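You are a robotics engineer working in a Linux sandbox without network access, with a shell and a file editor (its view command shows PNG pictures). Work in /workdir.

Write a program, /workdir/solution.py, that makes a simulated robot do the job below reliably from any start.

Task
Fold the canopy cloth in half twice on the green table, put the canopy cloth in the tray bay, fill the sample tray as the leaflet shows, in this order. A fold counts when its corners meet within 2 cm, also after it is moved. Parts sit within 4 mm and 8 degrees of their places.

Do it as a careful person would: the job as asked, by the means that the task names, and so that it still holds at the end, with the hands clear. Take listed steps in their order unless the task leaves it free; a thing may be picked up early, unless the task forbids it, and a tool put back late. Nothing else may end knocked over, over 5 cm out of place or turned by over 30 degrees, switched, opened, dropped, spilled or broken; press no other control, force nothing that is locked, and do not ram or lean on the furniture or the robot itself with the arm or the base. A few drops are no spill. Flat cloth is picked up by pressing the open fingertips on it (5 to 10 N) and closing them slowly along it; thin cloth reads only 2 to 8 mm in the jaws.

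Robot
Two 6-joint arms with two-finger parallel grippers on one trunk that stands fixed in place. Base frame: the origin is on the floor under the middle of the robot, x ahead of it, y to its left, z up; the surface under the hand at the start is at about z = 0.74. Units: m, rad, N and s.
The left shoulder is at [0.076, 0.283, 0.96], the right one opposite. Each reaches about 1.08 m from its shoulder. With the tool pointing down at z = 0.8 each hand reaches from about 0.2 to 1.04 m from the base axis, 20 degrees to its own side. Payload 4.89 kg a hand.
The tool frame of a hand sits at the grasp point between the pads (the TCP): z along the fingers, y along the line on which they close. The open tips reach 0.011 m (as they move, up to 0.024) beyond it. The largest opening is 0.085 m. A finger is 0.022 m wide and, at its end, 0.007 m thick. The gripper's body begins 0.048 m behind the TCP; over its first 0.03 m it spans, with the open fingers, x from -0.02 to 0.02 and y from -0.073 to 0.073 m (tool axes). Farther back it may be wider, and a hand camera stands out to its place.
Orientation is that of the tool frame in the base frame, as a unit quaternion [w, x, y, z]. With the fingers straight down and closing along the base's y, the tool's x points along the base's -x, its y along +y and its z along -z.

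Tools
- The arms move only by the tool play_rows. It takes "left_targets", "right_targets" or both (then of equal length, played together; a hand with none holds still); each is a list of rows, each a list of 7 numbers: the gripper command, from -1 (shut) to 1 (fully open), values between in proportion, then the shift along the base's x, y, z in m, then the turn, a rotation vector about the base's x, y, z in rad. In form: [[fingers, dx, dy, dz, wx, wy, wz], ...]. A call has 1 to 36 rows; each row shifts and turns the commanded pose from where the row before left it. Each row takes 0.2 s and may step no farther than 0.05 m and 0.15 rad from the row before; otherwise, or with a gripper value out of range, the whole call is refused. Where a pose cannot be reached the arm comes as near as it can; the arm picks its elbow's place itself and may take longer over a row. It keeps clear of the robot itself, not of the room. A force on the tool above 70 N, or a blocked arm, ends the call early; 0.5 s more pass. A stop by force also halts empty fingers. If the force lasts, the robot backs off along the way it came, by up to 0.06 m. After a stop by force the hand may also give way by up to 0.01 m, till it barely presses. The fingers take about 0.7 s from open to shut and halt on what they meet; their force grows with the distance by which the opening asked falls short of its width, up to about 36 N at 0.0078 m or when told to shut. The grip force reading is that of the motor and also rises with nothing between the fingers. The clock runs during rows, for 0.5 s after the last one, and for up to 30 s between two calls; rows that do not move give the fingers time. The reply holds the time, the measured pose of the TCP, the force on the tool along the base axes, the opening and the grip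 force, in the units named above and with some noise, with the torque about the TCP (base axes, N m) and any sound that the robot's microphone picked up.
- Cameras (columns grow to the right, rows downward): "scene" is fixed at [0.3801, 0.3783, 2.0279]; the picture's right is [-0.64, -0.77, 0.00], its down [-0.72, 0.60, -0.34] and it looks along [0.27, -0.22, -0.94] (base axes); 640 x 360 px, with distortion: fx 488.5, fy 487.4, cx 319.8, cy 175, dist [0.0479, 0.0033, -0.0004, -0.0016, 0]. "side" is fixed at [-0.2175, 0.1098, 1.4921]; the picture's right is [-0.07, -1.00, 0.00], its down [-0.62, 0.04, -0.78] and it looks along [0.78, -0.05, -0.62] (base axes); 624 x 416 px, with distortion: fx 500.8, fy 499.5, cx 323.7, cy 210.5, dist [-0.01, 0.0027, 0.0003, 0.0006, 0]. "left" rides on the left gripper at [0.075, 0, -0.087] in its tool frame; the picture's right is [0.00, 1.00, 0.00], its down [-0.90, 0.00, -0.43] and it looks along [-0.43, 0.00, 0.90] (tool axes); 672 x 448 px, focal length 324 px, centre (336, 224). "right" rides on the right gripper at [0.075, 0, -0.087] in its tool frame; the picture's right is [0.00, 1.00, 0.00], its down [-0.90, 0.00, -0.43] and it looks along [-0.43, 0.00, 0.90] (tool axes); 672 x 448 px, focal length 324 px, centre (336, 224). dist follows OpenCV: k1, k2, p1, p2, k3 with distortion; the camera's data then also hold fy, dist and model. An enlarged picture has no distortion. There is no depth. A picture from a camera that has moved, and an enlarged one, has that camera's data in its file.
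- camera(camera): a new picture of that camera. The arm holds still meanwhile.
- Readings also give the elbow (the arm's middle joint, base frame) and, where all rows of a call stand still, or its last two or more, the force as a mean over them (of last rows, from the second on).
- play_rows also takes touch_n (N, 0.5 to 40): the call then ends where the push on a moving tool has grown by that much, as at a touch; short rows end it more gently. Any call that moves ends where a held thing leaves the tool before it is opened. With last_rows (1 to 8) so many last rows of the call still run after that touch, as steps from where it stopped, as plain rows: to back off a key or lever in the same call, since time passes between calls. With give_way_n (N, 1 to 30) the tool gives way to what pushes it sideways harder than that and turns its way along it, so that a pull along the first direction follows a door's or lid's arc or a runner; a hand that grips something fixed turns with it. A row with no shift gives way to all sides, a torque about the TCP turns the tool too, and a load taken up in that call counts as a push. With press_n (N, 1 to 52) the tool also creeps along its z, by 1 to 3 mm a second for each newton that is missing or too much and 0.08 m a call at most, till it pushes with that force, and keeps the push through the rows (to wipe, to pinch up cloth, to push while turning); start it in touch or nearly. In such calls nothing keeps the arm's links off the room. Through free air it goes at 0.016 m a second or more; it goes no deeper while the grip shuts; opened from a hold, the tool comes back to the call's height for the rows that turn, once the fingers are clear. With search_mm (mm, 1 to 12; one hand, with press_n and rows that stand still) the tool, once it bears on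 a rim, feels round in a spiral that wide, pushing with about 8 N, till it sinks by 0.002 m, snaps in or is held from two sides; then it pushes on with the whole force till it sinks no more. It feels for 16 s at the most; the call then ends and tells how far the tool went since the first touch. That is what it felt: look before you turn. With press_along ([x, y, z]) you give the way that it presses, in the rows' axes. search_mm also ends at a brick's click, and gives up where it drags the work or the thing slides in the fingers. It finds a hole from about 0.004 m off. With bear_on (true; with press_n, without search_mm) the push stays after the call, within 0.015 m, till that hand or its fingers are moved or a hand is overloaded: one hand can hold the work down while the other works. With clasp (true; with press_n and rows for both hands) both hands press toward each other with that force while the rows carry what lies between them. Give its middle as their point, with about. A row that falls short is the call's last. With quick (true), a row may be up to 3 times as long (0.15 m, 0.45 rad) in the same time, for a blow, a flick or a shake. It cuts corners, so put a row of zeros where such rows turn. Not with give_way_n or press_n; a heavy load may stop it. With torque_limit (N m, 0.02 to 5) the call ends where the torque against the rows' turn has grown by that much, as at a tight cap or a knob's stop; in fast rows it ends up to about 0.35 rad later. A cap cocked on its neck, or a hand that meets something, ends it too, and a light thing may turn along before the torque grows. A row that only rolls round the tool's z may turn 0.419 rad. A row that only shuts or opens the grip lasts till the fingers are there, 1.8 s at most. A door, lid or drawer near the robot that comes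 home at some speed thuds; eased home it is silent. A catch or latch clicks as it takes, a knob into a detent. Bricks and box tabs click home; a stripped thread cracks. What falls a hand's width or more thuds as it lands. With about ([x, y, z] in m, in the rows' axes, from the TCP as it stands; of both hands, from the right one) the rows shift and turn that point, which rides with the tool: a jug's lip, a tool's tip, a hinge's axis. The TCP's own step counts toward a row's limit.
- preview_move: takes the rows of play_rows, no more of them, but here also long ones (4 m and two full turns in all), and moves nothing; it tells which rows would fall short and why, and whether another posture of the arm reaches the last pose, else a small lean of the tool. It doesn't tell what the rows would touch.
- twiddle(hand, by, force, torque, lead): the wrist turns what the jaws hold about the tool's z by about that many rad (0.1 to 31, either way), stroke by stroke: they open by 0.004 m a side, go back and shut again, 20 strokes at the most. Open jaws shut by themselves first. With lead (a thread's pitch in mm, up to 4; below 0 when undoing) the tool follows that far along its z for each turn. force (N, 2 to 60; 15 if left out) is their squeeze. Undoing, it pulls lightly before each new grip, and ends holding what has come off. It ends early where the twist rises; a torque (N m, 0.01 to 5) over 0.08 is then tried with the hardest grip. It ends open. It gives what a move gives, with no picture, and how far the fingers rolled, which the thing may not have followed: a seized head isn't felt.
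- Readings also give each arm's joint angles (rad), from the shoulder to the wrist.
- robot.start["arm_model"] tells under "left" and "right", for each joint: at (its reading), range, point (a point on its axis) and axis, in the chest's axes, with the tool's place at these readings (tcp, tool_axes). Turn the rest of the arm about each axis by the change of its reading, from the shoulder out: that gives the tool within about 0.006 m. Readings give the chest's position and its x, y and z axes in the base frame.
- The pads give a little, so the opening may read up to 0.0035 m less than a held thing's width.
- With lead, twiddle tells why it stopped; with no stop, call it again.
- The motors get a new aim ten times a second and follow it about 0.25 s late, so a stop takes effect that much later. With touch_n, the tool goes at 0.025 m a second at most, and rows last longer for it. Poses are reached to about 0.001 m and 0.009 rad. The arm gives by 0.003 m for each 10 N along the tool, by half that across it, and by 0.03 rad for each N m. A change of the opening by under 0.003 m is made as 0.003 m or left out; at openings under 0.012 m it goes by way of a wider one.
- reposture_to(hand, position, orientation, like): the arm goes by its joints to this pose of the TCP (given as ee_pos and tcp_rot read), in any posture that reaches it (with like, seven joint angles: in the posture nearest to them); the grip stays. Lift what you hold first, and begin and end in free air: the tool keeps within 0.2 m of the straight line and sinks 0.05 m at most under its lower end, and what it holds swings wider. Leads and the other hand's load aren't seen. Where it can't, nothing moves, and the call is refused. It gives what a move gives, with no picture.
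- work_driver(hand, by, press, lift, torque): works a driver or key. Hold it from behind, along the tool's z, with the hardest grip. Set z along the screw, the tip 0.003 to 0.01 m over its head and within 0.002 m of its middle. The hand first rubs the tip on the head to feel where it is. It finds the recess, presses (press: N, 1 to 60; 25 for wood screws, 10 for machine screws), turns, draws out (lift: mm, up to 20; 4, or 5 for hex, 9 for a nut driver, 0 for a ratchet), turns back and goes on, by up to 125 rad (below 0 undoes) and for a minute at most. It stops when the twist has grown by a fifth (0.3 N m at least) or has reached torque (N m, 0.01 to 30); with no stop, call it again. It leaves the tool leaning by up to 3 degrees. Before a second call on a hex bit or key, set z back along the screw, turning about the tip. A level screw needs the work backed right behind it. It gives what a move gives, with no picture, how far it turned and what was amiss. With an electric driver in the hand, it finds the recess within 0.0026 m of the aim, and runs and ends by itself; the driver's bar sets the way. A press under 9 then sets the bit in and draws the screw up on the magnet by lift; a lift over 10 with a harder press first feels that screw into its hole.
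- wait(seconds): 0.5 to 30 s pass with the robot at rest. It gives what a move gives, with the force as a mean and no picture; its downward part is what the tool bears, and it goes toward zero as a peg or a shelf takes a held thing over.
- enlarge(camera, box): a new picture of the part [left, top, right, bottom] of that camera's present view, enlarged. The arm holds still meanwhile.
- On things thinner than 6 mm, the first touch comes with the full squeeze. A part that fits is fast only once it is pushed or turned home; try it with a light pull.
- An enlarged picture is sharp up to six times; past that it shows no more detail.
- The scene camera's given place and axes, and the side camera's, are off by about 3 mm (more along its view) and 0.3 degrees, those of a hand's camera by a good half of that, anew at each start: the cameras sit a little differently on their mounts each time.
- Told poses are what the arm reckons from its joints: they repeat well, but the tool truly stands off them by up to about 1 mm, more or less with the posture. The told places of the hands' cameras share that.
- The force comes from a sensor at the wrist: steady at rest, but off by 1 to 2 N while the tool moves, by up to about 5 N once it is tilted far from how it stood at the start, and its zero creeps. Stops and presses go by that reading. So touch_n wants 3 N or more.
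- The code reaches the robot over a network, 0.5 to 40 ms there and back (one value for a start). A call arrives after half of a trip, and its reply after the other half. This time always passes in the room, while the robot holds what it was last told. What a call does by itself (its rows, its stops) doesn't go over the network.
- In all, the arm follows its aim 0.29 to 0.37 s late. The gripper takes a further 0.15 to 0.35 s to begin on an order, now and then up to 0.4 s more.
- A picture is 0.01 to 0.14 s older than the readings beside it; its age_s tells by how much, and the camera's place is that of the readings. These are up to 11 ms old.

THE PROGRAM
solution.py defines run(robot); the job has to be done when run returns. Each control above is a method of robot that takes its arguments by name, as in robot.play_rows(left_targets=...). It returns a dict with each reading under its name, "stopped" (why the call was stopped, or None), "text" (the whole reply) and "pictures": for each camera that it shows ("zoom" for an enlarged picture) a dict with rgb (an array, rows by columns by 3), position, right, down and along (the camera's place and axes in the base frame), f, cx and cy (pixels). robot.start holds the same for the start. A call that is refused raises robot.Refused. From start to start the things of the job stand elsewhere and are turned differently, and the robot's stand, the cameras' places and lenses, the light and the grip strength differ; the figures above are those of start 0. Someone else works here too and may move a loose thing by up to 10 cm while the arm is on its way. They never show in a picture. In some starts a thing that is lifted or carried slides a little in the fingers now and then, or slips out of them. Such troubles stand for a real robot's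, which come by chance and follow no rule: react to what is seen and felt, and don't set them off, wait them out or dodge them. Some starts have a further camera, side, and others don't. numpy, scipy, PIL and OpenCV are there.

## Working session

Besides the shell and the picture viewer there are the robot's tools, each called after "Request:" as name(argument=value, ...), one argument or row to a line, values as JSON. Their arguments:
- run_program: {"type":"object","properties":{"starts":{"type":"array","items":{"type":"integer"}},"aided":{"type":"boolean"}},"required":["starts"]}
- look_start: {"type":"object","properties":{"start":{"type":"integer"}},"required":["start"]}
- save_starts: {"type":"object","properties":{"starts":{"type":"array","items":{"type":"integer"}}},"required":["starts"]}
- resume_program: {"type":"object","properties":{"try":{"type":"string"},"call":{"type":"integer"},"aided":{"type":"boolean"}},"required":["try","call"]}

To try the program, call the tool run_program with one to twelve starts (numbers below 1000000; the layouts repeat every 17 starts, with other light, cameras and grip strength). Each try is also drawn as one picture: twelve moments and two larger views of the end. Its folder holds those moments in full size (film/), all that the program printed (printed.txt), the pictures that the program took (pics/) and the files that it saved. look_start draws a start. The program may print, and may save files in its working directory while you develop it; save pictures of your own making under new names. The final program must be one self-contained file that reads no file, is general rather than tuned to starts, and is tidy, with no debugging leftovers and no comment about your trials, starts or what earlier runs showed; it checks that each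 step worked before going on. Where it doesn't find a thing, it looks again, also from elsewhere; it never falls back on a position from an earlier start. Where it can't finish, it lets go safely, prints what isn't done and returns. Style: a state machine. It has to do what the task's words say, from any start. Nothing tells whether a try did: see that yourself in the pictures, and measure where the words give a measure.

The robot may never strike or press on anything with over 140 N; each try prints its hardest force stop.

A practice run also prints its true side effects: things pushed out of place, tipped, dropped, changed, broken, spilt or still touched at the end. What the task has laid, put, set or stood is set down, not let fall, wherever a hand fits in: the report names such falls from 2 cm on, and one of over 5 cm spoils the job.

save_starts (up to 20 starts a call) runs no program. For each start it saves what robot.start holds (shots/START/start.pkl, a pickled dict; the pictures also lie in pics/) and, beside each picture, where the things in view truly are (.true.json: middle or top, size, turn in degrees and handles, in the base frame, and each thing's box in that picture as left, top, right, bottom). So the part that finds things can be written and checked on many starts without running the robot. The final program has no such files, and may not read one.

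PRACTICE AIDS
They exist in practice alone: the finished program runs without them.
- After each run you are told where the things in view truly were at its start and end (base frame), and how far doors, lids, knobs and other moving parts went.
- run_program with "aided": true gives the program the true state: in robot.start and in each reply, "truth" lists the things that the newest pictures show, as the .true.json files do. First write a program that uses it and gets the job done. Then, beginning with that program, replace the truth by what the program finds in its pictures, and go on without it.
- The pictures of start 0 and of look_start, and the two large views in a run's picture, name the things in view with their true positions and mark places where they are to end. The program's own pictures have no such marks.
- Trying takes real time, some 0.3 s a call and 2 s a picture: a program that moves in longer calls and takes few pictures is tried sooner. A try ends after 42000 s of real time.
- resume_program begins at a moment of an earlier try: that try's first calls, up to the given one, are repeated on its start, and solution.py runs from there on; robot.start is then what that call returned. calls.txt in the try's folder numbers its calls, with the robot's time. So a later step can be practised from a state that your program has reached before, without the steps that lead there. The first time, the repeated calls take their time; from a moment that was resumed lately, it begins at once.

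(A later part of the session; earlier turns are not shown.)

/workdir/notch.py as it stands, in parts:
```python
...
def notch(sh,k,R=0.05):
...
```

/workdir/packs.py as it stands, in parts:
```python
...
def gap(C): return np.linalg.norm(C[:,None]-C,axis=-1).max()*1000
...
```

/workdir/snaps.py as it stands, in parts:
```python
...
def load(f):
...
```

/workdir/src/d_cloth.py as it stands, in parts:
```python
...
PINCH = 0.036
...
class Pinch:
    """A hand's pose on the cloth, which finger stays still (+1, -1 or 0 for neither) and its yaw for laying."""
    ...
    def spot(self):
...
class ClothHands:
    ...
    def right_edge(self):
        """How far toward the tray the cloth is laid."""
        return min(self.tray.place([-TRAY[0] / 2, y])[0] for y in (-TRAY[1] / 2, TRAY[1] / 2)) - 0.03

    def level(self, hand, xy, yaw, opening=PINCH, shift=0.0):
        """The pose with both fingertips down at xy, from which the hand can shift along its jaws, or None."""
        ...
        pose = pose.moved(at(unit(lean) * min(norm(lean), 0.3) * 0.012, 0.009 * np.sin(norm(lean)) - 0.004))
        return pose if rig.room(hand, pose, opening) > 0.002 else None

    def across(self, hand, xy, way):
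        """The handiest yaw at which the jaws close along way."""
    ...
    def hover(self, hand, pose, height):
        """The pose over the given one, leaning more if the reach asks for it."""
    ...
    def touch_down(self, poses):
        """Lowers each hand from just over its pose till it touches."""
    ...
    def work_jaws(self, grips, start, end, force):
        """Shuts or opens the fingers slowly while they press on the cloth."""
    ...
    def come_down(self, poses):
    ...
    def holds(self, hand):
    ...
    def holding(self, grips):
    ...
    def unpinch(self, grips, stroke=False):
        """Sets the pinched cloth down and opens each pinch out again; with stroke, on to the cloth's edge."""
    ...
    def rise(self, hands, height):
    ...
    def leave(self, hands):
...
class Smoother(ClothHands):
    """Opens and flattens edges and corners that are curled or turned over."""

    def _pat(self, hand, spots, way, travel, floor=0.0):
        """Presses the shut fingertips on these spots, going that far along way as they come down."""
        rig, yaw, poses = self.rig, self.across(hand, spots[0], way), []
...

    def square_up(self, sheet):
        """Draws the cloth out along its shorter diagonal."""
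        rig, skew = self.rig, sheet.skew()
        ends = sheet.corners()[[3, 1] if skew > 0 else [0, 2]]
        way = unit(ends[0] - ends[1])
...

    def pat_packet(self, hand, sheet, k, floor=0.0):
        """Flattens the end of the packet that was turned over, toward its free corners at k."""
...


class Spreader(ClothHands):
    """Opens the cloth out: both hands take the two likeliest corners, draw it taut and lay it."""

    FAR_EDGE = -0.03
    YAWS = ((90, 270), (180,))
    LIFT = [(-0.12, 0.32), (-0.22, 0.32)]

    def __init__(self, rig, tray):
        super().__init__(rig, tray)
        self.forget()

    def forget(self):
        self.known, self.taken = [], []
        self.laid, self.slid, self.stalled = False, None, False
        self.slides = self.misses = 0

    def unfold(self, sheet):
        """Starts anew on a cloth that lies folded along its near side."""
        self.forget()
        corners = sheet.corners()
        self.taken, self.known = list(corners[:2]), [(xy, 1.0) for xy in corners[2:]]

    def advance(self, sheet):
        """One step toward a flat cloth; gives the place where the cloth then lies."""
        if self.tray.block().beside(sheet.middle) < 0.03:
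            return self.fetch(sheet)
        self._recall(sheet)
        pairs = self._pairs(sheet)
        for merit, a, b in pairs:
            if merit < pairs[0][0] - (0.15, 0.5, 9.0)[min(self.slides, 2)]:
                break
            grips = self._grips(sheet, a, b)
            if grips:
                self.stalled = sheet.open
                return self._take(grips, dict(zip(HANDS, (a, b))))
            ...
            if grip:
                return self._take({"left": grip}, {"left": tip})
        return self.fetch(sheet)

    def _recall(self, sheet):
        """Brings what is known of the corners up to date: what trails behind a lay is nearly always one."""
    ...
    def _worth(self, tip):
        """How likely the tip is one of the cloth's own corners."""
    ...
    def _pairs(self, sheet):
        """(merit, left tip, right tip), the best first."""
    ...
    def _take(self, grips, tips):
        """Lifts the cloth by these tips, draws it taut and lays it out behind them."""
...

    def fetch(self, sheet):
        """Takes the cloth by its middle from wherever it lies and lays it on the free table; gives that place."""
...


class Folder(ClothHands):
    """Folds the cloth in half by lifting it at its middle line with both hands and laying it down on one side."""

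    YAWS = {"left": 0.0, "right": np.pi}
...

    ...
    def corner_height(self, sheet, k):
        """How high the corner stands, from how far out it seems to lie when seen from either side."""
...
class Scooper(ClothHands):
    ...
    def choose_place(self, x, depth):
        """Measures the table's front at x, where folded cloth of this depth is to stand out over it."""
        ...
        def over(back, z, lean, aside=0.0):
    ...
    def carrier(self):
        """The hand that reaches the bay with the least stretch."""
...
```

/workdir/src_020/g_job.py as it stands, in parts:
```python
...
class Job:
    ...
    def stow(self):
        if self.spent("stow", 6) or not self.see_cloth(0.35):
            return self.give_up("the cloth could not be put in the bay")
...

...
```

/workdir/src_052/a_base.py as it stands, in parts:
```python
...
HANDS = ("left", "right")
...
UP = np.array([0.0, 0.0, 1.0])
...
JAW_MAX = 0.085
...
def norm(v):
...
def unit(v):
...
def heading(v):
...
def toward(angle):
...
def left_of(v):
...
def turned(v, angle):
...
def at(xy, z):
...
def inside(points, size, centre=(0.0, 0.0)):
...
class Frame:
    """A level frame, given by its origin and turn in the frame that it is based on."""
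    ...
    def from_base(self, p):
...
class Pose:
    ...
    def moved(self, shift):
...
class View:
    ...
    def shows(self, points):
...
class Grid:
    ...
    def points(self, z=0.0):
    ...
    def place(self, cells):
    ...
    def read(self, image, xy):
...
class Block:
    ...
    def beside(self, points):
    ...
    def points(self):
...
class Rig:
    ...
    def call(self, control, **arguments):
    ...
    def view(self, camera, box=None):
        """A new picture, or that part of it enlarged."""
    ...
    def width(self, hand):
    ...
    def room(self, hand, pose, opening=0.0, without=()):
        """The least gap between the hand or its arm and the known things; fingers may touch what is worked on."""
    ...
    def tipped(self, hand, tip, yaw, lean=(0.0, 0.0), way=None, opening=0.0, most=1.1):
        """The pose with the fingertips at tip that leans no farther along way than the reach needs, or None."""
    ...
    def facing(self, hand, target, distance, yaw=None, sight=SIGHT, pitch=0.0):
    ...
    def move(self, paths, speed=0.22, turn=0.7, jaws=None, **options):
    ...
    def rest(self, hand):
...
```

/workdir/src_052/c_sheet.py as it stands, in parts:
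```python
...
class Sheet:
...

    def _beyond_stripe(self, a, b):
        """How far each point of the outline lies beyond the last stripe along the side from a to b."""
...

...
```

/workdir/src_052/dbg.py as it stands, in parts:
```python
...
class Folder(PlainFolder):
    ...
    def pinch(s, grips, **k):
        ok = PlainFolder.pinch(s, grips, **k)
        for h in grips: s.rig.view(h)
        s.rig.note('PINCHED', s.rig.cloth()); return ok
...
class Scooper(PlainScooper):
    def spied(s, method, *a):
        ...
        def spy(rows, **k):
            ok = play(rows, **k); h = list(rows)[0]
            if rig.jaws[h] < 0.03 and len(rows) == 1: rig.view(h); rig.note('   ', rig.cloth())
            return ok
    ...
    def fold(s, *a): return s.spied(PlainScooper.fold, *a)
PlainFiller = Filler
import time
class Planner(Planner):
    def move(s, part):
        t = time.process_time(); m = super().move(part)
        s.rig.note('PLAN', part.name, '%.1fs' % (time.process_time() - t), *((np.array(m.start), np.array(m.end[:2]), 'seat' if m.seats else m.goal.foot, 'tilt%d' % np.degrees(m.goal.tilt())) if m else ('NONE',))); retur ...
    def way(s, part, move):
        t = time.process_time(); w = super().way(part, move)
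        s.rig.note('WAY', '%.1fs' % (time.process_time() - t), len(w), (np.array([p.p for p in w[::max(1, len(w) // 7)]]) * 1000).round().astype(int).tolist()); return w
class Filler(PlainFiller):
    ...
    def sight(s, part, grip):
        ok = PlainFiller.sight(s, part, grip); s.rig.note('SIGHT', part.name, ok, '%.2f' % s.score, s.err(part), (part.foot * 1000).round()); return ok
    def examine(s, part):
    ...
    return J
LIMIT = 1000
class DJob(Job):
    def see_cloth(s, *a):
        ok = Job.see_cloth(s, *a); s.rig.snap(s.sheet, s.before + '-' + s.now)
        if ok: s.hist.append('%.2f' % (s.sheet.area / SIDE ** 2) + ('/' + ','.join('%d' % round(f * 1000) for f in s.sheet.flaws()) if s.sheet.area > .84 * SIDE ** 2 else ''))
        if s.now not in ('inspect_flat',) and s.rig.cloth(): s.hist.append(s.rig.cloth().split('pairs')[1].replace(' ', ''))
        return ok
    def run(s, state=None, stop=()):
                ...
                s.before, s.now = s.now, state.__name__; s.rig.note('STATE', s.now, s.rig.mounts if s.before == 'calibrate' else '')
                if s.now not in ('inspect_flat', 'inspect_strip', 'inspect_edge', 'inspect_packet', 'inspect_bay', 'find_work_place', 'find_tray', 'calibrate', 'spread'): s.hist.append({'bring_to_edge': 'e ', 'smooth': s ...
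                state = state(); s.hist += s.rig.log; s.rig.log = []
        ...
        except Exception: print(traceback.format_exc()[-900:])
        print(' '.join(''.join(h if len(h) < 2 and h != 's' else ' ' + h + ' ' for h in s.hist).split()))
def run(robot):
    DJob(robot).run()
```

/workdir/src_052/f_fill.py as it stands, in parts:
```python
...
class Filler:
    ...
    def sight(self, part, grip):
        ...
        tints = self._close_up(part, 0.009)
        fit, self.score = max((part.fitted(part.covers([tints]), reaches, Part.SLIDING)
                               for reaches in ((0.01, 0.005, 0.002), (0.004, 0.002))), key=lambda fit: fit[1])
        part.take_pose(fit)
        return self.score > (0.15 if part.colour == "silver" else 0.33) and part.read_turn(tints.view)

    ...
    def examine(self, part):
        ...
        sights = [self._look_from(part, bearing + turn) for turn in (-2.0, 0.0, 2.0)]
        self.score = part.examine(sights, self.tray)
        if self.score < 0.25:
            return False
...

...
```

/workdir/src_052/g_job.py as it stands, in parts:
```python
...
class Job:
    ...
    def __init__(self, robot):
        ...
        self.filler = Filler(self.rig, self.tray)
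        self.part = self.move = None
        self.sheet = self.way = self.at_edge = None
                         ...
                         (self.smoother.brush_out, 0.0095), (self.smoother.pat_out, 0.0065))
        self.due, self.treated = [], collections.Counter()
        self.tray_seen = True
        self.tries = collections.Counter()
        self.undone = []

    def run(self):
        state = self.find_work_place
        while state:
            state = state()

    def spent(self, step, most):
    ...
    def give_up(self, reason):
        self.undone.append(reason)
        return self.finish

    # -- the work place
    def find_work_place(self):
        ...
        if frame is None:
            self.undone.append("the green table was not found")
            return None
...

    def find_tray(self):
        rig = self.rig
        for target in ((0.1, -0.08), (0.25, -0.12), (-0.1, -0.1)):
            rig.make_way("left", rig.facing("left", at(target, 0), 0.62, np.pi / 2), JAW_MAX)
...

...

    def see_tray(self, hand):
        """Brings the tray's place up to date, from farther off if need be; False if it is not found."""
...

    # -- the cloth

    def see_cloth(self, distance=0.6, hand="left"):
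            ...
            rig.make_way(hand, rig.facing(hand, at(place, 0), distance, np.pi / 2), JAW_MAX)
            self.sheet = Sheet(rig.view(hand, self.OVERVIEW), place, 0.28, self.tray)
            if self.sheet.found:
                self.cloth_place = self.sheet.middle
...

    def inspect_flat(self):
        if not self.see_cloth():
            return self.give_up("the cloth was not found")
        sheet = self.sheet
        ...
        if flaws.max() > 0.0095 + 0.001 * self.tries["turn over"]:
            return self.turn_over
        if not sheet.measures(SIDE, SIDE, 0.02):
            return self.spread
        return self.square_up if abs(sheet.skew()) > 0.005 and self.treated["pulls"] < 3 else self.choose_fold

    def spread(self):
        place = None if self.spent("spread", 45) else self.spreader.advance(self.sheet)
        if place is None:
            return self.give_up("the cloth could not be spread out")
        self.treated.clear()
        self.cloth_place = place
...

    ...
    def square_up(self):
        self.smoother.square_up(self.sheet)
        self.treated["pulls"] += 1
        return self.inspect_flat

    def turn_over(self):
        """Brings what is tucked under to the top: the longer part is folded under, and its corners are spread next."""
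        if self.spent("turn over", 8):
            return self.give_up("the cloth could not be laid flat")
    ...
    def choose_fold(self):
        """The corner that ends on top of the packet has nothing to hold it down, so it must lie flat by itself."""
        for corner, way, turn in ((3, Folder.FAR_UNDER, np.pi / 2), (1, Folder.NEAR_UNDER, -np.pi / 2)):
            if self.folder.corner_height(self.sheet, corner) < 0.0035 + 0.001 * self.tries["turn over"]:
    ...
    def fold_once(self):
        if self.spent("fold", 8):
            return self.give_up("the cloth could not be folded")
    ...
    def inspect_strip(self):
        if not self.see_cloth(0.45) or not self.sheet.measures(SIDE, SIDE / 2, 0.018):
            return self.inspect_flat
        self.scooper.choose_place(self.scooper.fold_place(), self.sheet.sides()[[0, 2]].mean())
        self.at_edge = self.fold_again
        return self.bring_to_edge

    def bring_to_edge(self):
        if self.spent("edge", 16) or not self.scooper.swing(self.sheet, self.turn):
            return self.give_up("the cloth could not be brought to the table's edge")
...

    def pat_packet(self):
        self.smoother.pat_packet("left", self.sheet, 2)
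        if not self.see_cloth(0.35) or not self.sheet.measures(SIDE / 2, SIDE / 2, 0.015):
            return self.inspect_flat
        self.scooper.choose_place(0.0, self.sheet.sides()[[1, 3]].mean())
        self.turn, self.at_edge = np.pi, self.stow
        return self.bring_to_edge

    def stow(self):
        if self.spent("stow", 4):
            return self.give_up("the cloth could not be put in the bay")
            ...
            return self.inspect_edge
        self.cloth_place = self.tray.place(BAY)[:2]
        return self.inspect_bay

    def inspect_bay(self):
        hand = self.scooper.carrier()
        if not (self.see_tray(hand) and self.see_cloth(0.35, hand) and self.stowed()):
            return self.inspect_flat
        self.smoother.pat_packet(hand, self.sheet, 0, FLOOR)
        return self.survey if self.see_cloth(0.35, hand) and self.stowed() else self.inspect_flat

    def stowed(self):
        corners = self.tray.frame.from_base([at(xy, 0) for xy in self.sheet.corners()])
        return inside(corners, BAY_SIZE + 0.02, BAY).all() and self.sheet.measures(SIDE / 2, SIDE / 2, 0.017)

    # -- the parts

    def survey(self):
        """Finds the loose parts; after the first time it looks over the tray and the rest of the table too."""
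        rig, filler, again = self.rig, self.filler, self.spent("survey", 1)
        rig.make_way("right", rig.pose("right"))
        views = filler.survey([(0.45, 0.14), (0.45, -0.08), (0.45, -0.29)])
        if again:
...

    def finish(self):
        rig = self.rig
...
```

```bash
cd /workdir && cat > src/x_exp53.py <<'E'
def run(robot):
    J = resumed(robot); rig = J.rig; J.before = J.now = 'x'; J.hist = []; H = J.spreader; v = run_no() - 53
    def show(tag):
        rig.call('camera', camera='scene'); rig.view('left'); print(tag, 'w%.1f' % (rig.width('left') * 1000), rig.cloth())
    for trial in range(4):
        J.see_cloth(0.35); c = J.sheet.corners(); ex = unit(c[3] - c[2]); ey = unit(c[1] - c[2])
        if v < 2:
            w = (0.016, 0.02, 0.024, 0.03)[trial]
            way = unit(ex + ey) if v == 0 else ex
            xy = c[2] + (0.016 + w / 2) * way if v == 0 else c[2] + (0.01 + w / 2) * ex + 0.008 * ey
            pose = H.level('left', xy, H.across('left', xy, way), w); g = {'left': Pinch(pose)}
            rig.go('left', H.hover('left', pose, 0.1), jaws=w); H.come_down({'left': pose}); H.work_jaws(g, w, 0.0, 5)
        else:
            w = (0.016, 0.013, 0.01, 0.007)[trial]; xy = c[3] - 0.01 * ex + 0.02 * ey
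            pose = H.level('left', xy, H.across('left', xy, ex)); g = {'left': Pinch(pose)}
            rig.go('left', H.hover('left', pose, 0.1), jaws=PINCH); rig.go('left', pose.moved(w * UP), speed=0.08); rig.set_jaws({'left': 0.0})
        H.rise(['left'], 0.09); show('trial %.3f' % w)
        n = (rig.corners()[:, 2] > 0.06).sum()
        if H.holds('left') and (n < 4 or v == 2):
            rig.insist({'left': [rig.tipped('left', np.array(p), pose.yaw) for p in ([-0.05, -0.24, 0.36], [-0.05, -0.22, 0.25], [-0.05, -0.08, 0.06], [-0.05, -0.03, 0.03])]}, speed=0.14)
            H.unpinch(H.holding(g)); H.leave(g); J.cloth_place = np.array([-0.05, -0.15]); J.see_cloth(); print('laid', rig.cloth()); break
        H.unpinch(H.holding(g)); H.leave(g)
E
./build.sh a_base.py b_scene.py c_sheet.py d_cloth.py e_parts.py f_fill.py g_job.py dbg.py x_exp53.py; sed -n 186,190p runs/052_start818/calls.txt | cut -c1-100
```

```text
186 386.4 s play_rows
187 389.9 s play_rows
188 389.9 s enlarge
189 391.1 s play_rows
190 391.1 s camera
```

Request:
resume_program(
  try="052_start818",
  call=188,
  aided=true,
)

```text
start 818: the program ran to its end; ended at 456 s after 40 calls; force stops 0; side effects: none; picture: runs/053_start818/film.png
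truly, at the start (base frame, m): canopy cloth middle [0.812, 0.187, 0.758], its own corners [[0.752, 0.297, 0.741], [0.803, 0.202, 0.741], [0.852, 0.158, 0.744], [0.78, 0.227, 0.777]], 22% lying open; green table top [0.94, 0.11, 0.74], turned -90.0 degrees; tray bay top [0.914, -0.115, 0.745], turned -90.0 degrees; red sample handle middle [0.966, -0.293, 0.779], turned 33.0 degrees; black sample handle middle [1.069, -0.321, 0.779], turned 177.0 degrees; blue sample handle middle [0.992, -0.394, 0.779], turned 81.0 degrees; yellow sample handle middle [0.712, -0.414, 0.779], turned 16.0 degrees; black sample runner middle [0.806, -0.362, 0.762], turned 131.0 degrees; white sample runner middle [0.638, -0.364, 0.762], turned -137.0 degrees; brown sample knob middle [0.685, -0.295, 0.759], turned -52.0 degrees; pink sample knob middle [0.755, -0.285, 0.759], turned 39.0 degrees; brown sample ferrule middle [0.883, -0.44, 0.767], turned 124.0 degrees; gold sample ferrule middle [0.872, -0.396, 0.767], turned -61.0 degrees; silver sample finial middle [0.906, -0.305, 0.755], turned 160.0 degrees; teal sample finial middle [0.809, -0.268, 0.755], turned 100.0 degrees; sample tray middle [0.822, -0.115, 0.752], turned -90.0 degrees
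truly, at the end (base frame, m): canopy cloth middle [0.765, 0.191, 0.752], its own corners [[0.924, 0.169, 0.741], [0.768, 0.157, 0.741], [0.769, 0.191, 0.741], [0.737, 0.104, 0.749]], 32% lying open; green table top [0.94, 0.11, 0.74], turned -90.0 degrees; tray bay top [0.914, -0.115, 0.745], turned -90.0 degrees; red sample handle middle [0.966, -0.293, 0.779], turned 33.0 degrees; black sample handle middle [1.069, -0.321, 0.779], turned 177.0 degrees; blue sample handle middle [0.992, -0.394, 0.779], turned 81.0 degrees; yellow sample handle middle [0.712, -0.414, 0.779], turned 16.0 degrees; black sample runner middle [0.806, -0.362, 0.762], turned 131.0 degrees; white sample runner middle [0.638, -0.364, 0.762], turned -137.0 degrees; brown sample knob middle [0.685, -0.295, 0.759], turned -52.0 degrees; pink sample knob middle [0.755, -0.285, 0.759], turned 39.0 degrees; brown sample ferrule middle [0.883, -0.44, 0.767], turned 124.0 degrees; gold sample ferrule middle [0.872, -0.396, 0.767], turned -61.0 degrees; silver sample finial middle [0.906, -0.305, 0.755], turned 160.0 degrees; teal sample finial middle [0.809, -0.268, 0.755], turned 100.0 degrees
trial 0.016 w0.0 [[8, -192, 4], [9, -191, 1], [14, -198, 2], [13, -198, 1]] top21 pairs[1, 3, 9]
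trial 0.020 w0.0 [[8, -191, 3], [9, -191, 1], [13, -198, 2], [13, -198, 1]] top21 pairs[1, 2, 9]
trial 0.024 w0.9 [[14, -199, 89], [11, -190, 1], [13, -198, 3], [13, -197, 2]] top93 pairs[1, 7, 89]
laid [[-59, -16, 1], [-47, -172, 1], [-81, -171, 1], [6, -203, 9]] top41 pairs[34, 62, 198]
```

```bash
cd /workdir
cat > notch2.py <<'E'
from notch import *
rows=[]
for run in sorted(r for t in sys.argv[1].split(',') for r in glob.glob('runs/%s_*'%t)):
    B=sorted(glob.glob(run+'/snap_*inspect_bay.pkl'));P=sorted(glob.glob(run+'/snap_*_strip.pkl'))
    if not B: continue
    sh,C=load(P[-1]);ks=(0,1) if C[:,1].mean()<sh.middle[1] else (2,3);o=np.argsort(C[:,0])
    d=[norm((C[o[0]]-C[o[1]])[:2])*1000,norm((C[o[2]]-C[o[3]])[:2])*1000]
    p=turned(sh.outline-sh.middle,-sh.slant());p=p[p[:,1]*(1 if ks[0] else -1)>0.03]
    rows.append((max(d),run[5:],'end %3d'%gap(load(B[-1])[1]),'off %2d %2d'%tuple(d),'blunt %4.1f %4.1f'%tuple(notch(sh,k)[0] for k in ks),'len %d'%(np.ptp(p[:,0])*1000),(sh.sides()*1000).round()))
for r in sorted(rows,key=lambda r:r[0])[14:]: print(*r[1:])
E
python notch2.py 042,043,047,052
```

```text
052_start818 end  32 off  6  2 blunt  3.1  3.7 len 287 [288. 140. 280. 140.]
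043_start622 end  19 off  6  4 blunt  3.8  2.4 len 284 [283. 139. 285. 143.]
042_start513 end  13 off  6  3 blunt  2.8  1.4 len 290 [278. 141. 289. 140.]
052_start816 end  15 off  3  7 blunt  3.7  6.5 len 289 [284. 141. 285. 141.]
047_start727 end  10 off  7  6 blunt  4.8  3.6 len 290 [290. 139. 279. 140.]
042_start526 end  19 off  7  4 blunt  3.9  5.6 len 284 [284. 141. 281. 140.]
052_start825 end  11 off  8  3 blunt  2.8  5.8 len 283 [283. 141. 281. 141.]
052_start820 end   6 off  8  5 blunt  1.8  2.4 len 283 [282. 140. 282. 133.]
043_start614 end   8 off  3  8 blunt  3.7  4.7 len 288 [286. 143. 282. 141.]
043_start627 end  18 off  5  8 blunt  1.6 10.0 len 289 [287. 141. 282. 141.]
043_start617 end  17 off  5  8 blunt  2.4  5.2 len 285 [284. 142. 283. 138.]
052_start830 end   8 off  9  4 blunt  3.0  2.9 len 284 [283. 140. 283. 139.]
047_start719 end  27 off  9  9 blunt  5.8  4.3 len 289 [283. 139. 282. 141.]
042_start511 end  16 off  1 10 blunt  8.0  3.9 len 289 [286. 139. 288. 143.]
047_start717 end  10 off  3 10 blunt  1.3  5.9 len 291 [290. 128. 280. 143.]
042_start510 end  24 off  4 10 blunt  3.2  4.2 len 288 [282. 136. 286. 144.]
047_start723 end  14 off 11 10 blunt  2.6  1.9 len 286 [284. 138. 281. 144.]
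043_start626 end  11 off  4 12 blunt  2.1  3.5 len 290 [291. 141. 281. 139.]
042_start523 end  30 off 13  9 blunt  5.2  6.3 len 284 [282. 136. 283. 142.]
052_start831 end  17 off 11 13 blunt  2.0  1.1 len 288 [285. 134. 282. 140.]
042_start514 end  14 off  5 13 blunt  6.1  2.2 len 288 [284. 140. 283. 140.]
043_start624 end  25 off 13  4 blunt  6.7  6.3 len 284 [274. 140. 279. 140.]
042_start515 end  25 off 14 13 blunt 10.4  9.4 len 291 [286. 139. 289. 142.]
052_start821 end  25 off 14 14 blunt  8.6  7.9 len 292 [283. 137. 281. 141.]
043_start613 end  16 off 12 15 blunt  1.9  7.4 len 292 [292. 142. 279. 140.]
042_start518 end  11 off  5 17 blunt  4.5  2.1 len 285 [286. 133. 286. 143.]
047_start721 end  19 off 11 18 blunt  6.4 13.4 len 290 [283. 141. 282. 141.]
043_start621 end  20 off  8 20 blunt  5.1 11.7 len 290 [288. 139. 280. 142.]
047_start725 end  37 off 21  2 blunt 11.3  1.0 len 281 [277. 142. 289. 141.]
042_start517 end  26 off  2 23 blunt  5.2  5.5 len 282 [291. 122. 278. 143.]
047_start722 end  42 off  4 29 blunt  2.4 17.2 len 291 [293. 146. 281. 140.]
```

```bash
cd /workdir && python - <<'E'
import re
def sub(f,a,b,n=1):
    s=open(f).read(); assert s.count(a)>=1,(f,a); assert n!=1 or s.count(a)==1,(f,a,s.count(a)); open(f,'w').write(s.replace(a,b))
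def between(f,a,b,new):
    s=open(f).read(); i=s.index(a); j=s.index(b,i); open(f,'w').write(s[:i]+new+s[j:])
c,d,g,ff='src/c_sheet.py','src/d_cloth.py','src/g_job.py','src/f_fill.py'
sub(c,'''    def _beyond_stripe(self, a, b):''','''    def bluntness(self, k):
        """How far the outline falls short of a sharp corner at k, as it does where the layers' corners don't meet."""
        near = turned(self.outline - self.corners()[k], -self.slant() - k * np.pi / 2)
        near = near[np.argsort(np.linalg.norm(near, axis=1))[:100]]
        return float(np.linalg.norm(near - near.min(0), axis=1).min())

    def _beyond_stripe(self, a, b):''')
sub(d,'''        return min(self.tray.place([-TRAY[0] / 2, y])[0] for y in (-TRAY[1] / 2, TRAY[1] / 2)) - 0.03

    def level(self, hand, xy, yaw, opening=PINCH, shift=0.0):''','''        return min(self.tray.block().points()[:, 0].min() - 0.03, 0.1)

    def level(self, hand, xy, yaw, opening=PINCH, shift=0.0, without=()):''')
sub(d,"return pose if rig.room(hand, pose, opening) > 0.002 else None","return pose if rig.room(hand, pose, opening, without) > 0.002 else None")
sub(d,'''    def square_up(self, sheet):
        """Draws the cloth out along its shorter diagonal."""
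        rig, skew = self.rig, sheet.skew()
''','''    def square_up(self, sheet, skew):
        """Draws the cloth out along the diagonal that is too short by skew."""
        rig = self.rig
''')
between(d,'    def pat_packet(self, hand, sheet, k, floor=0.0):','\n\nclass Spreader','''    def pat_packet(self, sheet):
        """Flattens the end of the packet that was turned over, toward its free corners at the far right."""
        corner, end = sheet.corners()[2:]
        self._pat("left", corner + turned(self.PATS, heading(end - corner)), left_of(unit(corner - end)), 0.008)

    def pat_in_bay(self, hand, sheet):
        """Flattens the free corners of the packet in the bay, at the near left."""
        (corner, end), tray, room = sheet.corners()[:2], self.tray, BAY_SIZE / 2 - 0.018
        spots = tray.frame.from_base([at(corner + xy, 0) for xy in turned(self.PATS[2:], heading(end - corner))])
        spots = [tray.place(np.clip(p[:2], BAY - room, BAY + room))[:2] for p in spots]
        self._pat(hand, spots, left_of(unit(corner - end)), 0.008, FLOOR)
''')
sub(d,'''    """Opens and flattens edges and corners that are curled or turned over."""
''','''    """Opens and flattens edges and corners that are curled or turned over."""

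    PATS = [(0.065, 0.012), (0.038, 0.012), (0.02, 0.028), (0.008, 0.008)]
''')
between(d,'    def forget(self):','        pairs = self._pairs(sheet)','''    def forget(self):
        self.known, self.taken = [], []
        self.laid, self.slid, self.stalled = False, None, False
        self.slides = self.misses = self.doubled = 0

    def unfold(self, sheet):
        """Starts anew on a cloth that lies folded along its near side, with its far corners bare."""
        self.forget()
        corners = sheet.corners()
        self.taken, self.known = list(corners[:2]), [(xy, 1.0) for xy in corners[2:]]

    def peel_next(self, corners):
        """Starts anew on a cloth whose own corners lie on each other at these places."""
        self.forget()
        self.known, self.doubled = [(xy, 1.2) for xy in corners], self.PATIENCE

    def advance(self, sheet):
        """One step toward a flat cloth; gives the place where the cloth then lies."""
        self.doubled = self.doubled + self.laid if sheet.area < 0.58 * SIDE ** 2 else 0
        self._recall(sheet)
        if self.doubled >= self.PATIENCE or self.tray.block().beside(sheet.middle) < 0.03:
            return self._fetch(sheet)
''')
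sub(d,'''                return self._take({"left": grip}, {"left": tip})
        return self.fetch(sheet)''','''                return self._take({"left": grip}, {"left": tip})
        return self._fetch(sheet)''')
sub(d,'''    LIFT = [(-0.12, 0.32), (-0.22, 0.32)]
''','''    LIFT = [(-0.12, 0.32), (-0.22, 0.32)]
    TRAIL = [(-0.24, 0.33), (-0.22, 0.25), (-0.08, 0.06), (-0.04, 0.03)]
    # After so many lays that leave the cloth doubled, its layers are parted.
    PATIENCE = 5
''')
between(d,'    def fetch(self, sheet):','\n\nclass Folder','''    def _fetch(self, sheet):
        """Takes the top layer by a corner, or else anywhere, and lays it out on the free table; gives that place or None."""
        rig, x = self.rig, self.right_edge() - 0.11
        spots = [(tip.xy + 0.028 * tip.inward, tip.inward, min(self._worth(tip), 1.0))
                 for tip in sorted(sheet.tips(), key=self._worth, reverse=True)]
        spots += [(sheet.middle + 0.04 * toward(angle), toward(angle), 0.0) for angle in range(6)]
        spots = [spot for spot in spots if sheet.covers([spot[0]])[0] and abs(self.tray.block().beside(spot[0])) > 0.028]
        for (xy, inward, worth), hand, turn in itertools.product(spots[self.misses:], HANDS, (0.0, np.pi)):
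            yaw = self.across(hand, xy, inward) + turn
            pose = self.level(hand, xy, yaw, without=["tray"])
            way = [rig.tipped(hand, [x, y, z], yaw - np.pi / 2 - heading(inward), most=0.8) for y, z in self.TRAIL]
            if pose and all(way) and xy[1] > FRONT + 0.02:
                break
        else:
            return None
        grips = {hand: Pinch(pose)}
        if not self._peel(hand, pose):
            self.leave(grips)
            self.misses += 1
            return sheet.middle
        self.rise(grips, 0.3)
        rig.insist({hand: way}, speed=0.14)
        held, end = self.holding(grips), rig.tip(hand)[:2] + [0.0, 0.025]
        self.unpinch(held)
        self.leave(grips)
        self.forget()
        self.laid, self.known, self.taken = bool(held), [(end, 0.9 * worth)], [end]
        return np.array([x, -0.15])

    def _peel(self, hand, pose):
        """Pinches ever wider till the jaws hold cloth, since the narrowest pinch takes the top layer alone."""
        rig = self.rig
        rig.make_way(hand, self.hover(hand, pose, 0.15))
        for opening in (0.024, 0.027, 0.031, PINCH):
            rig.go(hand, pose.moved(0.04 * UP), jaws=opening)
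            self.touch_down({hand: pose})
            self.work_jaws({hand: Pinch(pose)}, opening, 0.0, 5)
            if rig.width(hand) > 0.008:
                return False
            rig.go(hand, pose.moved(0.04 * UP), speed=0.1)
            if self.holds(hand):
                return True
        return False
''')
# job
sub(g,'''        self.due, self.treated = [], collections.Counter()
        self.tray_seen = True
        self.tries = collections.Counter()
        self.undone = []

    def run(self):
        state = self.find_work_place
        while state:
            state = state()
''','''        self.due, self.treated, self.skews = [], collections.Counter(), []
        self.free_corners = []
        self.folded = self.in_bay = False
        self.tray_seen = True
        self.tries = collections.Counter()
        self.resume = self.reason = None

    def run(self):
        state = self.find_work_place
        while state:
            try:
                state = state()
            except Exception as error:
                self.reason = f"the step {state.__name__} failed ({error})"
                state = self.recover if self.resume and not self.spent("recover", 6) else None
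        self.report()
''')
sub(g,'''        self.undone.append(reason)
        return self.finish
''','''        self.reason = reason
        return self.finish
''')
sub(g,'self.undone.append("the green table was not found")','self.reason = "the green table was not found"')
sub(g,'''    def find_tray(self):
        rig = self.rig
''','''    def find_tray(self):
        rig, self.resume = self.rig, self.find_tray
''')
between(g,'    def see_tray(self, hand):','    # -- the cloth','''    def track_tray(self, view):
        """Brings the tray's place up to date; False if the view does not show it."""
        found = self.tray.follow(view, (0.008, 0.004, 0.002)) or self.tray.search(view)
        self.rig.blocks["tray"] = self.tray.block()
        return found

    def see_tray(self, hand):
        """Looks at the tray, from farther off if need be; False if it is not found."""
        rig = self.rig
        for distance in (0.35, 0.6):
            rig.make_way(hand, rig.facing(hand, self.tray.place([0.0, -0.06]), distance), JAW_MAX)
            if self.track_tray(rig.view(hand)):
                return True
        return False

''')
sub(g,'''            self.sheet = Sheet(rig.view(hand, self.OVERVIEW), place, 0.28, self.tray)
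''','''            view = rig.view(hand, self.OVERVIEW)
            if view.shows(self.tray.block().points()).all():
                self.track_tray(view)
            self.sheet = Sheet(view, place, 0.28, self.tray)
''')
sub(g,'''    def inspect_flat(self):
        if not''','''    def inspect_flat(self):
        self.resume, self.folded = self.inspect_flat, False
        if not''')
sub(g,'''        return self.square_up if abs(sheet.skew()) > 0.005 and self.treated["pulls"] < 3 else self.choose_fold
''','''        return self.square_up if abs(self.skew()) > 0.005 and len(self.skews) < 3 else self.choose_fold

    def skew(self):
        """The skew that the cloth will have once it is lifted, when part of what was pulled out of it springs back."""
        return self.sheet.skew() + np.clip(0.35 * sum(self.skews[:1]), -0.008, 0.008)

    def laid_anew(self):
        self.treated, self.skews = collections.Counter(), []
''')
sub(g,'self.spent("spread", 45)','self.spent("spread", 80)')
sub(g,'self.treated.clear()','self.laid_anew()',2)
sub(g,'''        self.smoother.square_up(self.sheet)
        self.treated["pulls"] += 1
''','''        self.skews.append(self.skew())
        self.smoother.square_up(self.sheet, self.skews[-1])
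''')
sub(g,'self.spent("turn over", 8)','self.spent("turn over", 12)')
between(g,'        for corner, way, turn in ((3, Folder','        return self.turn_over\n\n    def fold_once','''        for corner, *plan in ((3, Folder.FAR_UNDER, [0, 1], np.pi / 2), (1, Folder.NEAR_UNDER, [2, 3], -np.pi / 2)):
            if self.folder.corner_height(self.sheet, corner) < 0.0045 + 0.001 * self.tries["turn over"]:
                self.way, self.free_corners, self.turn = plan
                return self.fold_once
''')
sub(g,'self.spent("fold", 8)','self.spent("fold", 14)',2)
sub(g,'self.spent("edge", 16)','self.spent("edge", 30)')
sub(g,'self.spent("stow", 4)','self.spent("stow", 6)')
sub(g,'''SIDE / 2, 0.018):
            return self.inspect_flat
''','''SIDE / 2, 0.018):
            return self.inspect_flat
        if not self.corners_meet(0.01):
            return self.undo_fold
''')
sub(g,'''    def bring_to_edge(self):''','''    def corners_meet(self, slack):
        return max(self.sheet.bluntness(k) for k in self.free_corners) < slack + 0.0015 * self.tries["undo"]

    def undo_fold(self):
        self.tries["undo"] += 1
        self.spreader.peel_next(self.sheet.corners()[self.free_corners])
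        self.folded = False
        return self.spread

    def bring_to_edge(self):''')
between(g,'    def pat_packet(self):','        self.scooper.choose_place(0.0','''    def pat_packet(self):
        self.smoother.pat_packet(self.sheet)
        self.free_corners = [2]
        if not self.see_cloth(0.35):
            return self.inspect_flat
        self.folded = self.sheet.measures(SIDE / 2, SIDE / 2, 0.015) and self.corners_meet(0.007)
        if not self.folded:
            return self.undo_fold
''')
sub(g,'self.scooper.choose_place(0.0, ','self.scooper.choose_place(min(self.scooper.right_edge() - 0.08, 0.0), ')
sub(g,'''        self.cloth_place = self.tray.place(BAY)[:2]
''','''        self.cloth_place, self.free_corners = self.tray.place(BAY)[:2], [0]
''')
between(g,'    def inspect_bay(self):','    # -- the parts','''    def inspect_bay(self):
        hand = self.scooper.carrier()
        self.see_tray(hand)
        if not self.see_cloth(0.35, hand) or not self.sheet.measures(SIDE / 2, SIDE / 2, 0.03):
            return self.inspect_flat
        if self.sheet.bluntness(0) > 0.005 and not self.treated["pats"]:
            return self.pat_in_bay
        corners = self.tray.frame.from_base([at(xy, 0) for xy in self.sheet.corners()])
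        self.folded = self.sheet.measures(SIDE / 2, SIDE / 2, 0.017) and self.corners_meet(0.01)
        self.in_bay = self.folded and inside(corners, BAY_SIZE + 0.02, BAY).all()
        return self.survey if self.in_bay else self.undo_fold

    def pat_in_bay(self):
        self.treated["pats"] += 1
        self.smoother.pat_in_bay(self.scooper.carrier(), self.sheet)
        return self.inspect_bay

''')
sub(g,'''        rig.make_way("right", rig.pose("right"))
''','''        self.resume = self.lose_track
        rig.make_way("right", rig.pose("right"))
''')
sub(g,'self.part = self.move = None','self.part, self.move = self.filler.parts[0], None')
between(g,'    def finish(self):','\n\ndef run(robot)','''    # -- the end

    def free_hands(self):
        """Sets down what a hand may still hold, and draws both hands up."""
        rig = self.rig
        for hand in HANDS:
            if rig.width(hand) > rig.jaws[hand] + (0.004 if rig.jaws[hand] else 0.0006):
                rig.go(hand, rig.pose(hand).moved(-(rig.tip(hand)[2] + 0.005) * UP), touch_n=4)
                rig.set_jaws({hand: max(rig.width(hand) + 0.009, 0.025)})
            if rig.tip(hand)[2] < 0.1:
                rig.go(hand, rig.pose(hand).moved(0.1 * UP), speed=0.08)

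    def recover(self):
        """After a refused call or another fault, the job goes on from a new look."""
        self.free_hands()
        self.spreader.forget()
        return self.resume if self.tries["recover"] < 5 else self.finish

    def finish(self):
        self.resume = self.finish
        self.free_hands()
        self.rig.move({hand: [self.rig.rest(hand)] for hand in HANDS})

    def report(self):
        steps = [("fold the cloth in half twice", self.folded), ("put the cloth in the tray bay", self.in_bay)]
        steps += [(f"set the {part.name} in its socket", part.seated) for part in self.filler.parts]
        undone = [step for step, done in steps if not done]
        print(f"Stopped, as {self.reason}. Not done: {'; '.join(undone)}." if undone else "All steps are done.")
''')
sub(ff,'''        fit, self.score = max((part.fitted(part.covers([tints]), reaches, Part.SLIDING)
                               for reaches''','''        fit, score = max((part.fitted(part.covers([tints]), reaches, Part.SLIDING)
                          for reaches''')
sub(ff,'return self.score > (','return score > (')
sub(ff,'''        self.score = part.examine(sights, self.tray)
        if self.score < 0.25:''','''        if part.examine(sights, self.tray) < 0.25:''')
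b='src/dbg.py'
sub(b,"'%.2f' % s.score","'%.2f' % SCORE[0]",2)
sub(b,"PlainFiller = Filler\n","""PlainFiller = Filler
SCORE = [0]; _fitted, _examine = Part.fitted, Part.examine
def fitted(s, *a):
    r = _fitted(s, *a); SCORE[0] = r[1]; return r
def examine(s, *a):
    SCORE[0] = _examine(s, *a); return SCORE[0]
Part.fitted, Part.examine = fitted, examine
""")
sub(b,"for h in grips: s.rig.view(h)","for h in grips if s.rig.T else (): s.rig.view(h)")
sub(b,"if rig.jaws[h] < 0.03 and len(rows) == 1:","if rig.jaws[h] < 0.03 and len(rows) == 1 and rig.T:")
sub(b,"LIMIT = 1000","LIMIT = 2200")
sub(b,"'SQ%d' % (s.sheet.skew() * 1000","'SQ%d' % (s.skew() * 1000")
sub(b,"class DJob(Job):\n","""class DJob(Job):
    def corners_meet(s, slack):
        s.hist.append('B' + ','.join('%.1f' % (s.sheet.bluntness(k) * 1000) for k in s.free_corners)); return Job.corners_meet(s, slack)
    def track_tray(s, view):
        ok = Job.track_tray(s, view); s.rig.note('TRACK', ok, (s.tray.frame.origin * 1000).round(1), round(np.degrees(s.tray.frame.yaw), 2)); return ok
""")
sub(b,"""for h in s.hist).split()))
""","""for h in s.hist).split())); state is None and s.report()
""")
E
./build.sh a_base.py b_scene.py c_sheet.py d_cloth.py e_parts.py f_fill.py g_job.py dbg.py
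cat > t53.py <<'E'
from vw import *
import time,re
n=k=bad=0;E=[]
for run in sorted(glob.glob('runs/052_*')):
    for f in sorted(glob.glob(run+'/snap_*.pkl'))[::3]:
        no=f.split('snap_')[1].split('_')[0];v,T,P=loadv(glob.glob(run+'/view_%s_*'%no)[0])
        t=Tray();c=np.array(T['sample tray']['centre']);t.frame=Frame(at(c,0),0);n+=1
        if not v.shows(t.block().points()).all(): continue
        k+=1;ok=t.follow(v,(0.008,0.004,0.002));bad+=not ok;E.append((t.frame.origin-c)[:2]*1000)
print(n,k,bad,np.abs(E).max(0) if E else '',np.std(E,0))
E
python t53.py
```

```text
124 0 0  nan
numpy/_core/_methods.py:222: RuntimeWarning: Degrees of freedom <= 0 for slice
  ret = _var(a, axis=axis, dtype=dtype, out=out, ddof=ddof,
numpy/_core/_methods.py:180: RuntimeWarning: invalid value encountered in divide
  arrmean = um.true_divide(arrmean, div, out=arrmean,
numpy/_core/_methods.py:214: RuntimeWarning: invalid value encountered in scalar divide
  ret = ret.dtype.type(ret / rcount)
```

```bash
cd /workdir && sed -i 's/if not v.shows(t.block().points()).all(): continue/if not v.shows(t.place([0,-.085])): continue/' t53.py && python t53.py && cat >> t53.py <<'E'
n=bad=0;t0=time.time()
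for run in sorted(glob.glob('runs/052_*')):
    for f in sorted(glob.glob(run+'/snap_*flat.pkl'))[::9]:
        no=f.split('snap_')[1].split('_')[0];v,T,P=loadv(glob.glob(run+'/view_%s_*'%no)[0])
        t=Tray();c=np.array(T['sample tray']['centre']);t.frame=Frame(at(c[:2]+0.08*toward(n),0),0.2);n+=1
        ok=t.follow(v,(0.008,0.004,0.002)) or t.search(v);print(int(ok),((t.frame.origin-c)[:2]*1000).round() if ok else '',end=' ')
print((time.time()-t0)/n)
E
python t53.py | tail -1
```

```text
124 114 0 [1.579 2.907] [0.791 0.89 ]
1 [0. 1.] 1 [0. 1.] 1 [1. 1.] 1 [1. 1.] 1 [-0.  2.] 1 [-1.  1.] 1 [-0. -1.] 1 [-0. -1.] 1 [1. 1.] 1 [1. 1.] 1 [1. 1.] 1 [1. 1.] 1 [1. 2.] 1 [1. 0.] 1 [1. 0.] 1 [1. 1.] 1 [-1.  2.] 1 [-1.  2.] 1 [-1.  1.] 1 [99.  0.] 1 [-1.  2.] 1 [0. 1.] 1 [-1. -0.] 1 [0. 0.] 1 [0. 0.] 1 [ 0. -0.] 1 [0. 0.] 1 [1. 2.] 1 [1. 2.] 1 [0. 3.] 1 [1. 2.] 1 [1. 1.] 1 [1. 2.] 1 [1. 1.] 0.45296349244959216
```

```bash
cd /workdir && sed -i 's/            if view.shows(self.tray.block().points()).all():/            if distance >= 0.6 and view.shows(self.tray.place([0.0, -0.085])):/' src/g_job.py && ./build.sh a_base.py b_scene.py c_sheet.py d_cloth.py e_parts.py f_fill.py g_job.py dbg.py && for s in 0 2 5; do timeout 500 python fake2.py $s 2>&1 | tail -4 | cut -c1-600; done; cat fake2.py | head -70
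```

```text
   eye [-0.135 -0.014  0.284] lean [-0.43  0.41] room 0.199
   eye [-0.028 -0.137  0.217] lean [-0.  0.] room 0.156
0.66 s 0.66 s 0.99/1,1,1,1 P2 0.99/2,1,1,1 h3=0.5(0) fold_once 0.49 B1.8,1.1 e 0.49 fold_again 0.25 pat_packet 0.25 B0.9 e 0.24 stow 0.25 B1.7
240 s 132 calls {'tray': [0.12, -0.31]}
   eye [-0.32  -0.017  0.259] lean [-0.   0.2] room 0.198
   eye [-0.084 -0.193  0.217] lean [0. 0.] room 0.143
0.66 s 0.66 s 0.99/2,2,1,2 P2 0.99/2,1,0,1 h3=-0.0(0) fold_once 0.49 B0.9,1.4 e 0.49 fold_again 0.24 pat_packet 0.25 B1.1 e 0.24 stow 0.25 B1.9
247 s 135 calls {'tray': [0.12, -0.3]}
   eye [-0.139  0.004  0.283] lean [-0.43  0.35] room 0.202
   eye [-0.028 -0.137  0.217] lean [ 0. -0.] room 0.156
0.66 s 0.66 s 0.99/2,1,1,1 P2 0.99/2,2,1,1 h3=-0.0(0) fold_once 0.50 B1.5,1.3 e 0.49 fold_again 0.25 pat_packet 0.25 B0.8 e 0.24 stow 0.25 B1.3
241 s 132 calls {'tray': [0.12, -0.31]}
# dry run with a rendered flat scene: python3 fake2.py START...
from fake import *
g={};exec(compile(open('/workdir/solution.py').read(),'solution.py','exec'),g)
FLAW=os.environ.get("FLAW");K1=os.environ.get("K1");os.chdir('/workdir/tmp')
for n in map(int,sys.argv[1:]):
    F=g['Frame'](*table(n));TF=g['Frame']([.225,-.118,0],0);box=[None]
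    def render(d):
        v=g['View'](d,F);u=np.stack(np.meshgrid(np.arange(672),np.arange(448)),-1);ins=g['inside'];P=v.ground(u);im=np.zeros((448,672,3),np.uint8)+70
        im[ins(P,(1.2,.68))]=(110,150,105);im[ins(P,(.42,.3),(.11,.26))]=220
        Q=TF.from_base(v.ground(u,.018));im[ins(Q,(.212,.37))]=(60,63,72);im[ins(Q,(.2,.182),(0,-.0875))]=130
        for c,r in g['SOCKETS']: im[np.linalg.norm(Q[...,:2]-c,axis=-1)<r]=50
        now=getattr(J,'now','')
        sc=J.scooper
        c,sz={'inspect_strip':((-.05,-.26),(.28,.14)),'inspect_edge':(sc.goal(),(.14,sc.depth)),'fold_again':(sc.goal(),(.14,sc.depth)),'stow':(sc.goal(),(.14,sc.depth)),'inspect_packet':((sc.x,-.26),(.14,.14)),'pat_packet':((sc.x,-.26),(.14,.14)),'inspect_bay':((.225,-.026),(.14,.14))}.get(now,((-.05,-.17),(.28,.28) if J.tries['spread']>1 else (.2,.26)))
        m=ins(P,sz,c)
        if now=='choose_fold': print('   eye',v.eye.round(3),'lean',J.rig.pose('left').lean.round(2),'room %.3f'%J.rig.room('left',J.rig.pose('left'),.085))
        if now=='choose_fold' and K1 and v.eye[0]<-.05: m=ins(v.ground(u,.006),sz,c)
        if sz[0]==.28 and sz[1]==.28 and FLAW and not J.tries["turn over"] and now=='inspect_flat': m&=np.abs(P[...,:2]-c).sum(-1)<.255
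        im[m]=(35,50,120);im[m&(np.abs((P[...,:2]-c+np.array(sz)/2-.022+.028)%.056-.028)<.006).any(-1)]=(70,115,175);return cv2.GaussianBlur(im,(0,0),.7)
    fk=Fake(n,render);fk.st['left_width']=fk.st['right_width']=.085
    old=fk.play_rows
    def pr(**k):
        r=old(**k)
        for h in ('left','right'):
            fk.st[h+'_width']=r[h+'_width']=max(r[h+'_width'],.004)
            if h+'_targets' in k:
                J.rig.last=r;p=J.rig.pose(h)
                if J.rig.frame.yaw and not J.rig.reaches(h,p): print('   unreachable',J.now,h,p.p,np.array(J.rig.posture(h,p)[:3]))
        if J.rig.frame.yaw:
            a=J.rig.apart({h:J.rig.pose(h) for h in ('left','right')})
            if a<.03: print('   apart',J.now,round(a,3),J.rig.tip('left').round(2))
        return r
    fk.play_rows=pr
    J=g['DJob'](fk);J.rig.T={};print('start',n);J.run(stop=('survey',));print(round(fk.st['time']),'s',J.rig.n,'calls',{k:(b.centre-b.half).round(2).tolist() for k,b in J.rig.blocks.items() if k in('leaflet 0','tray')})
```

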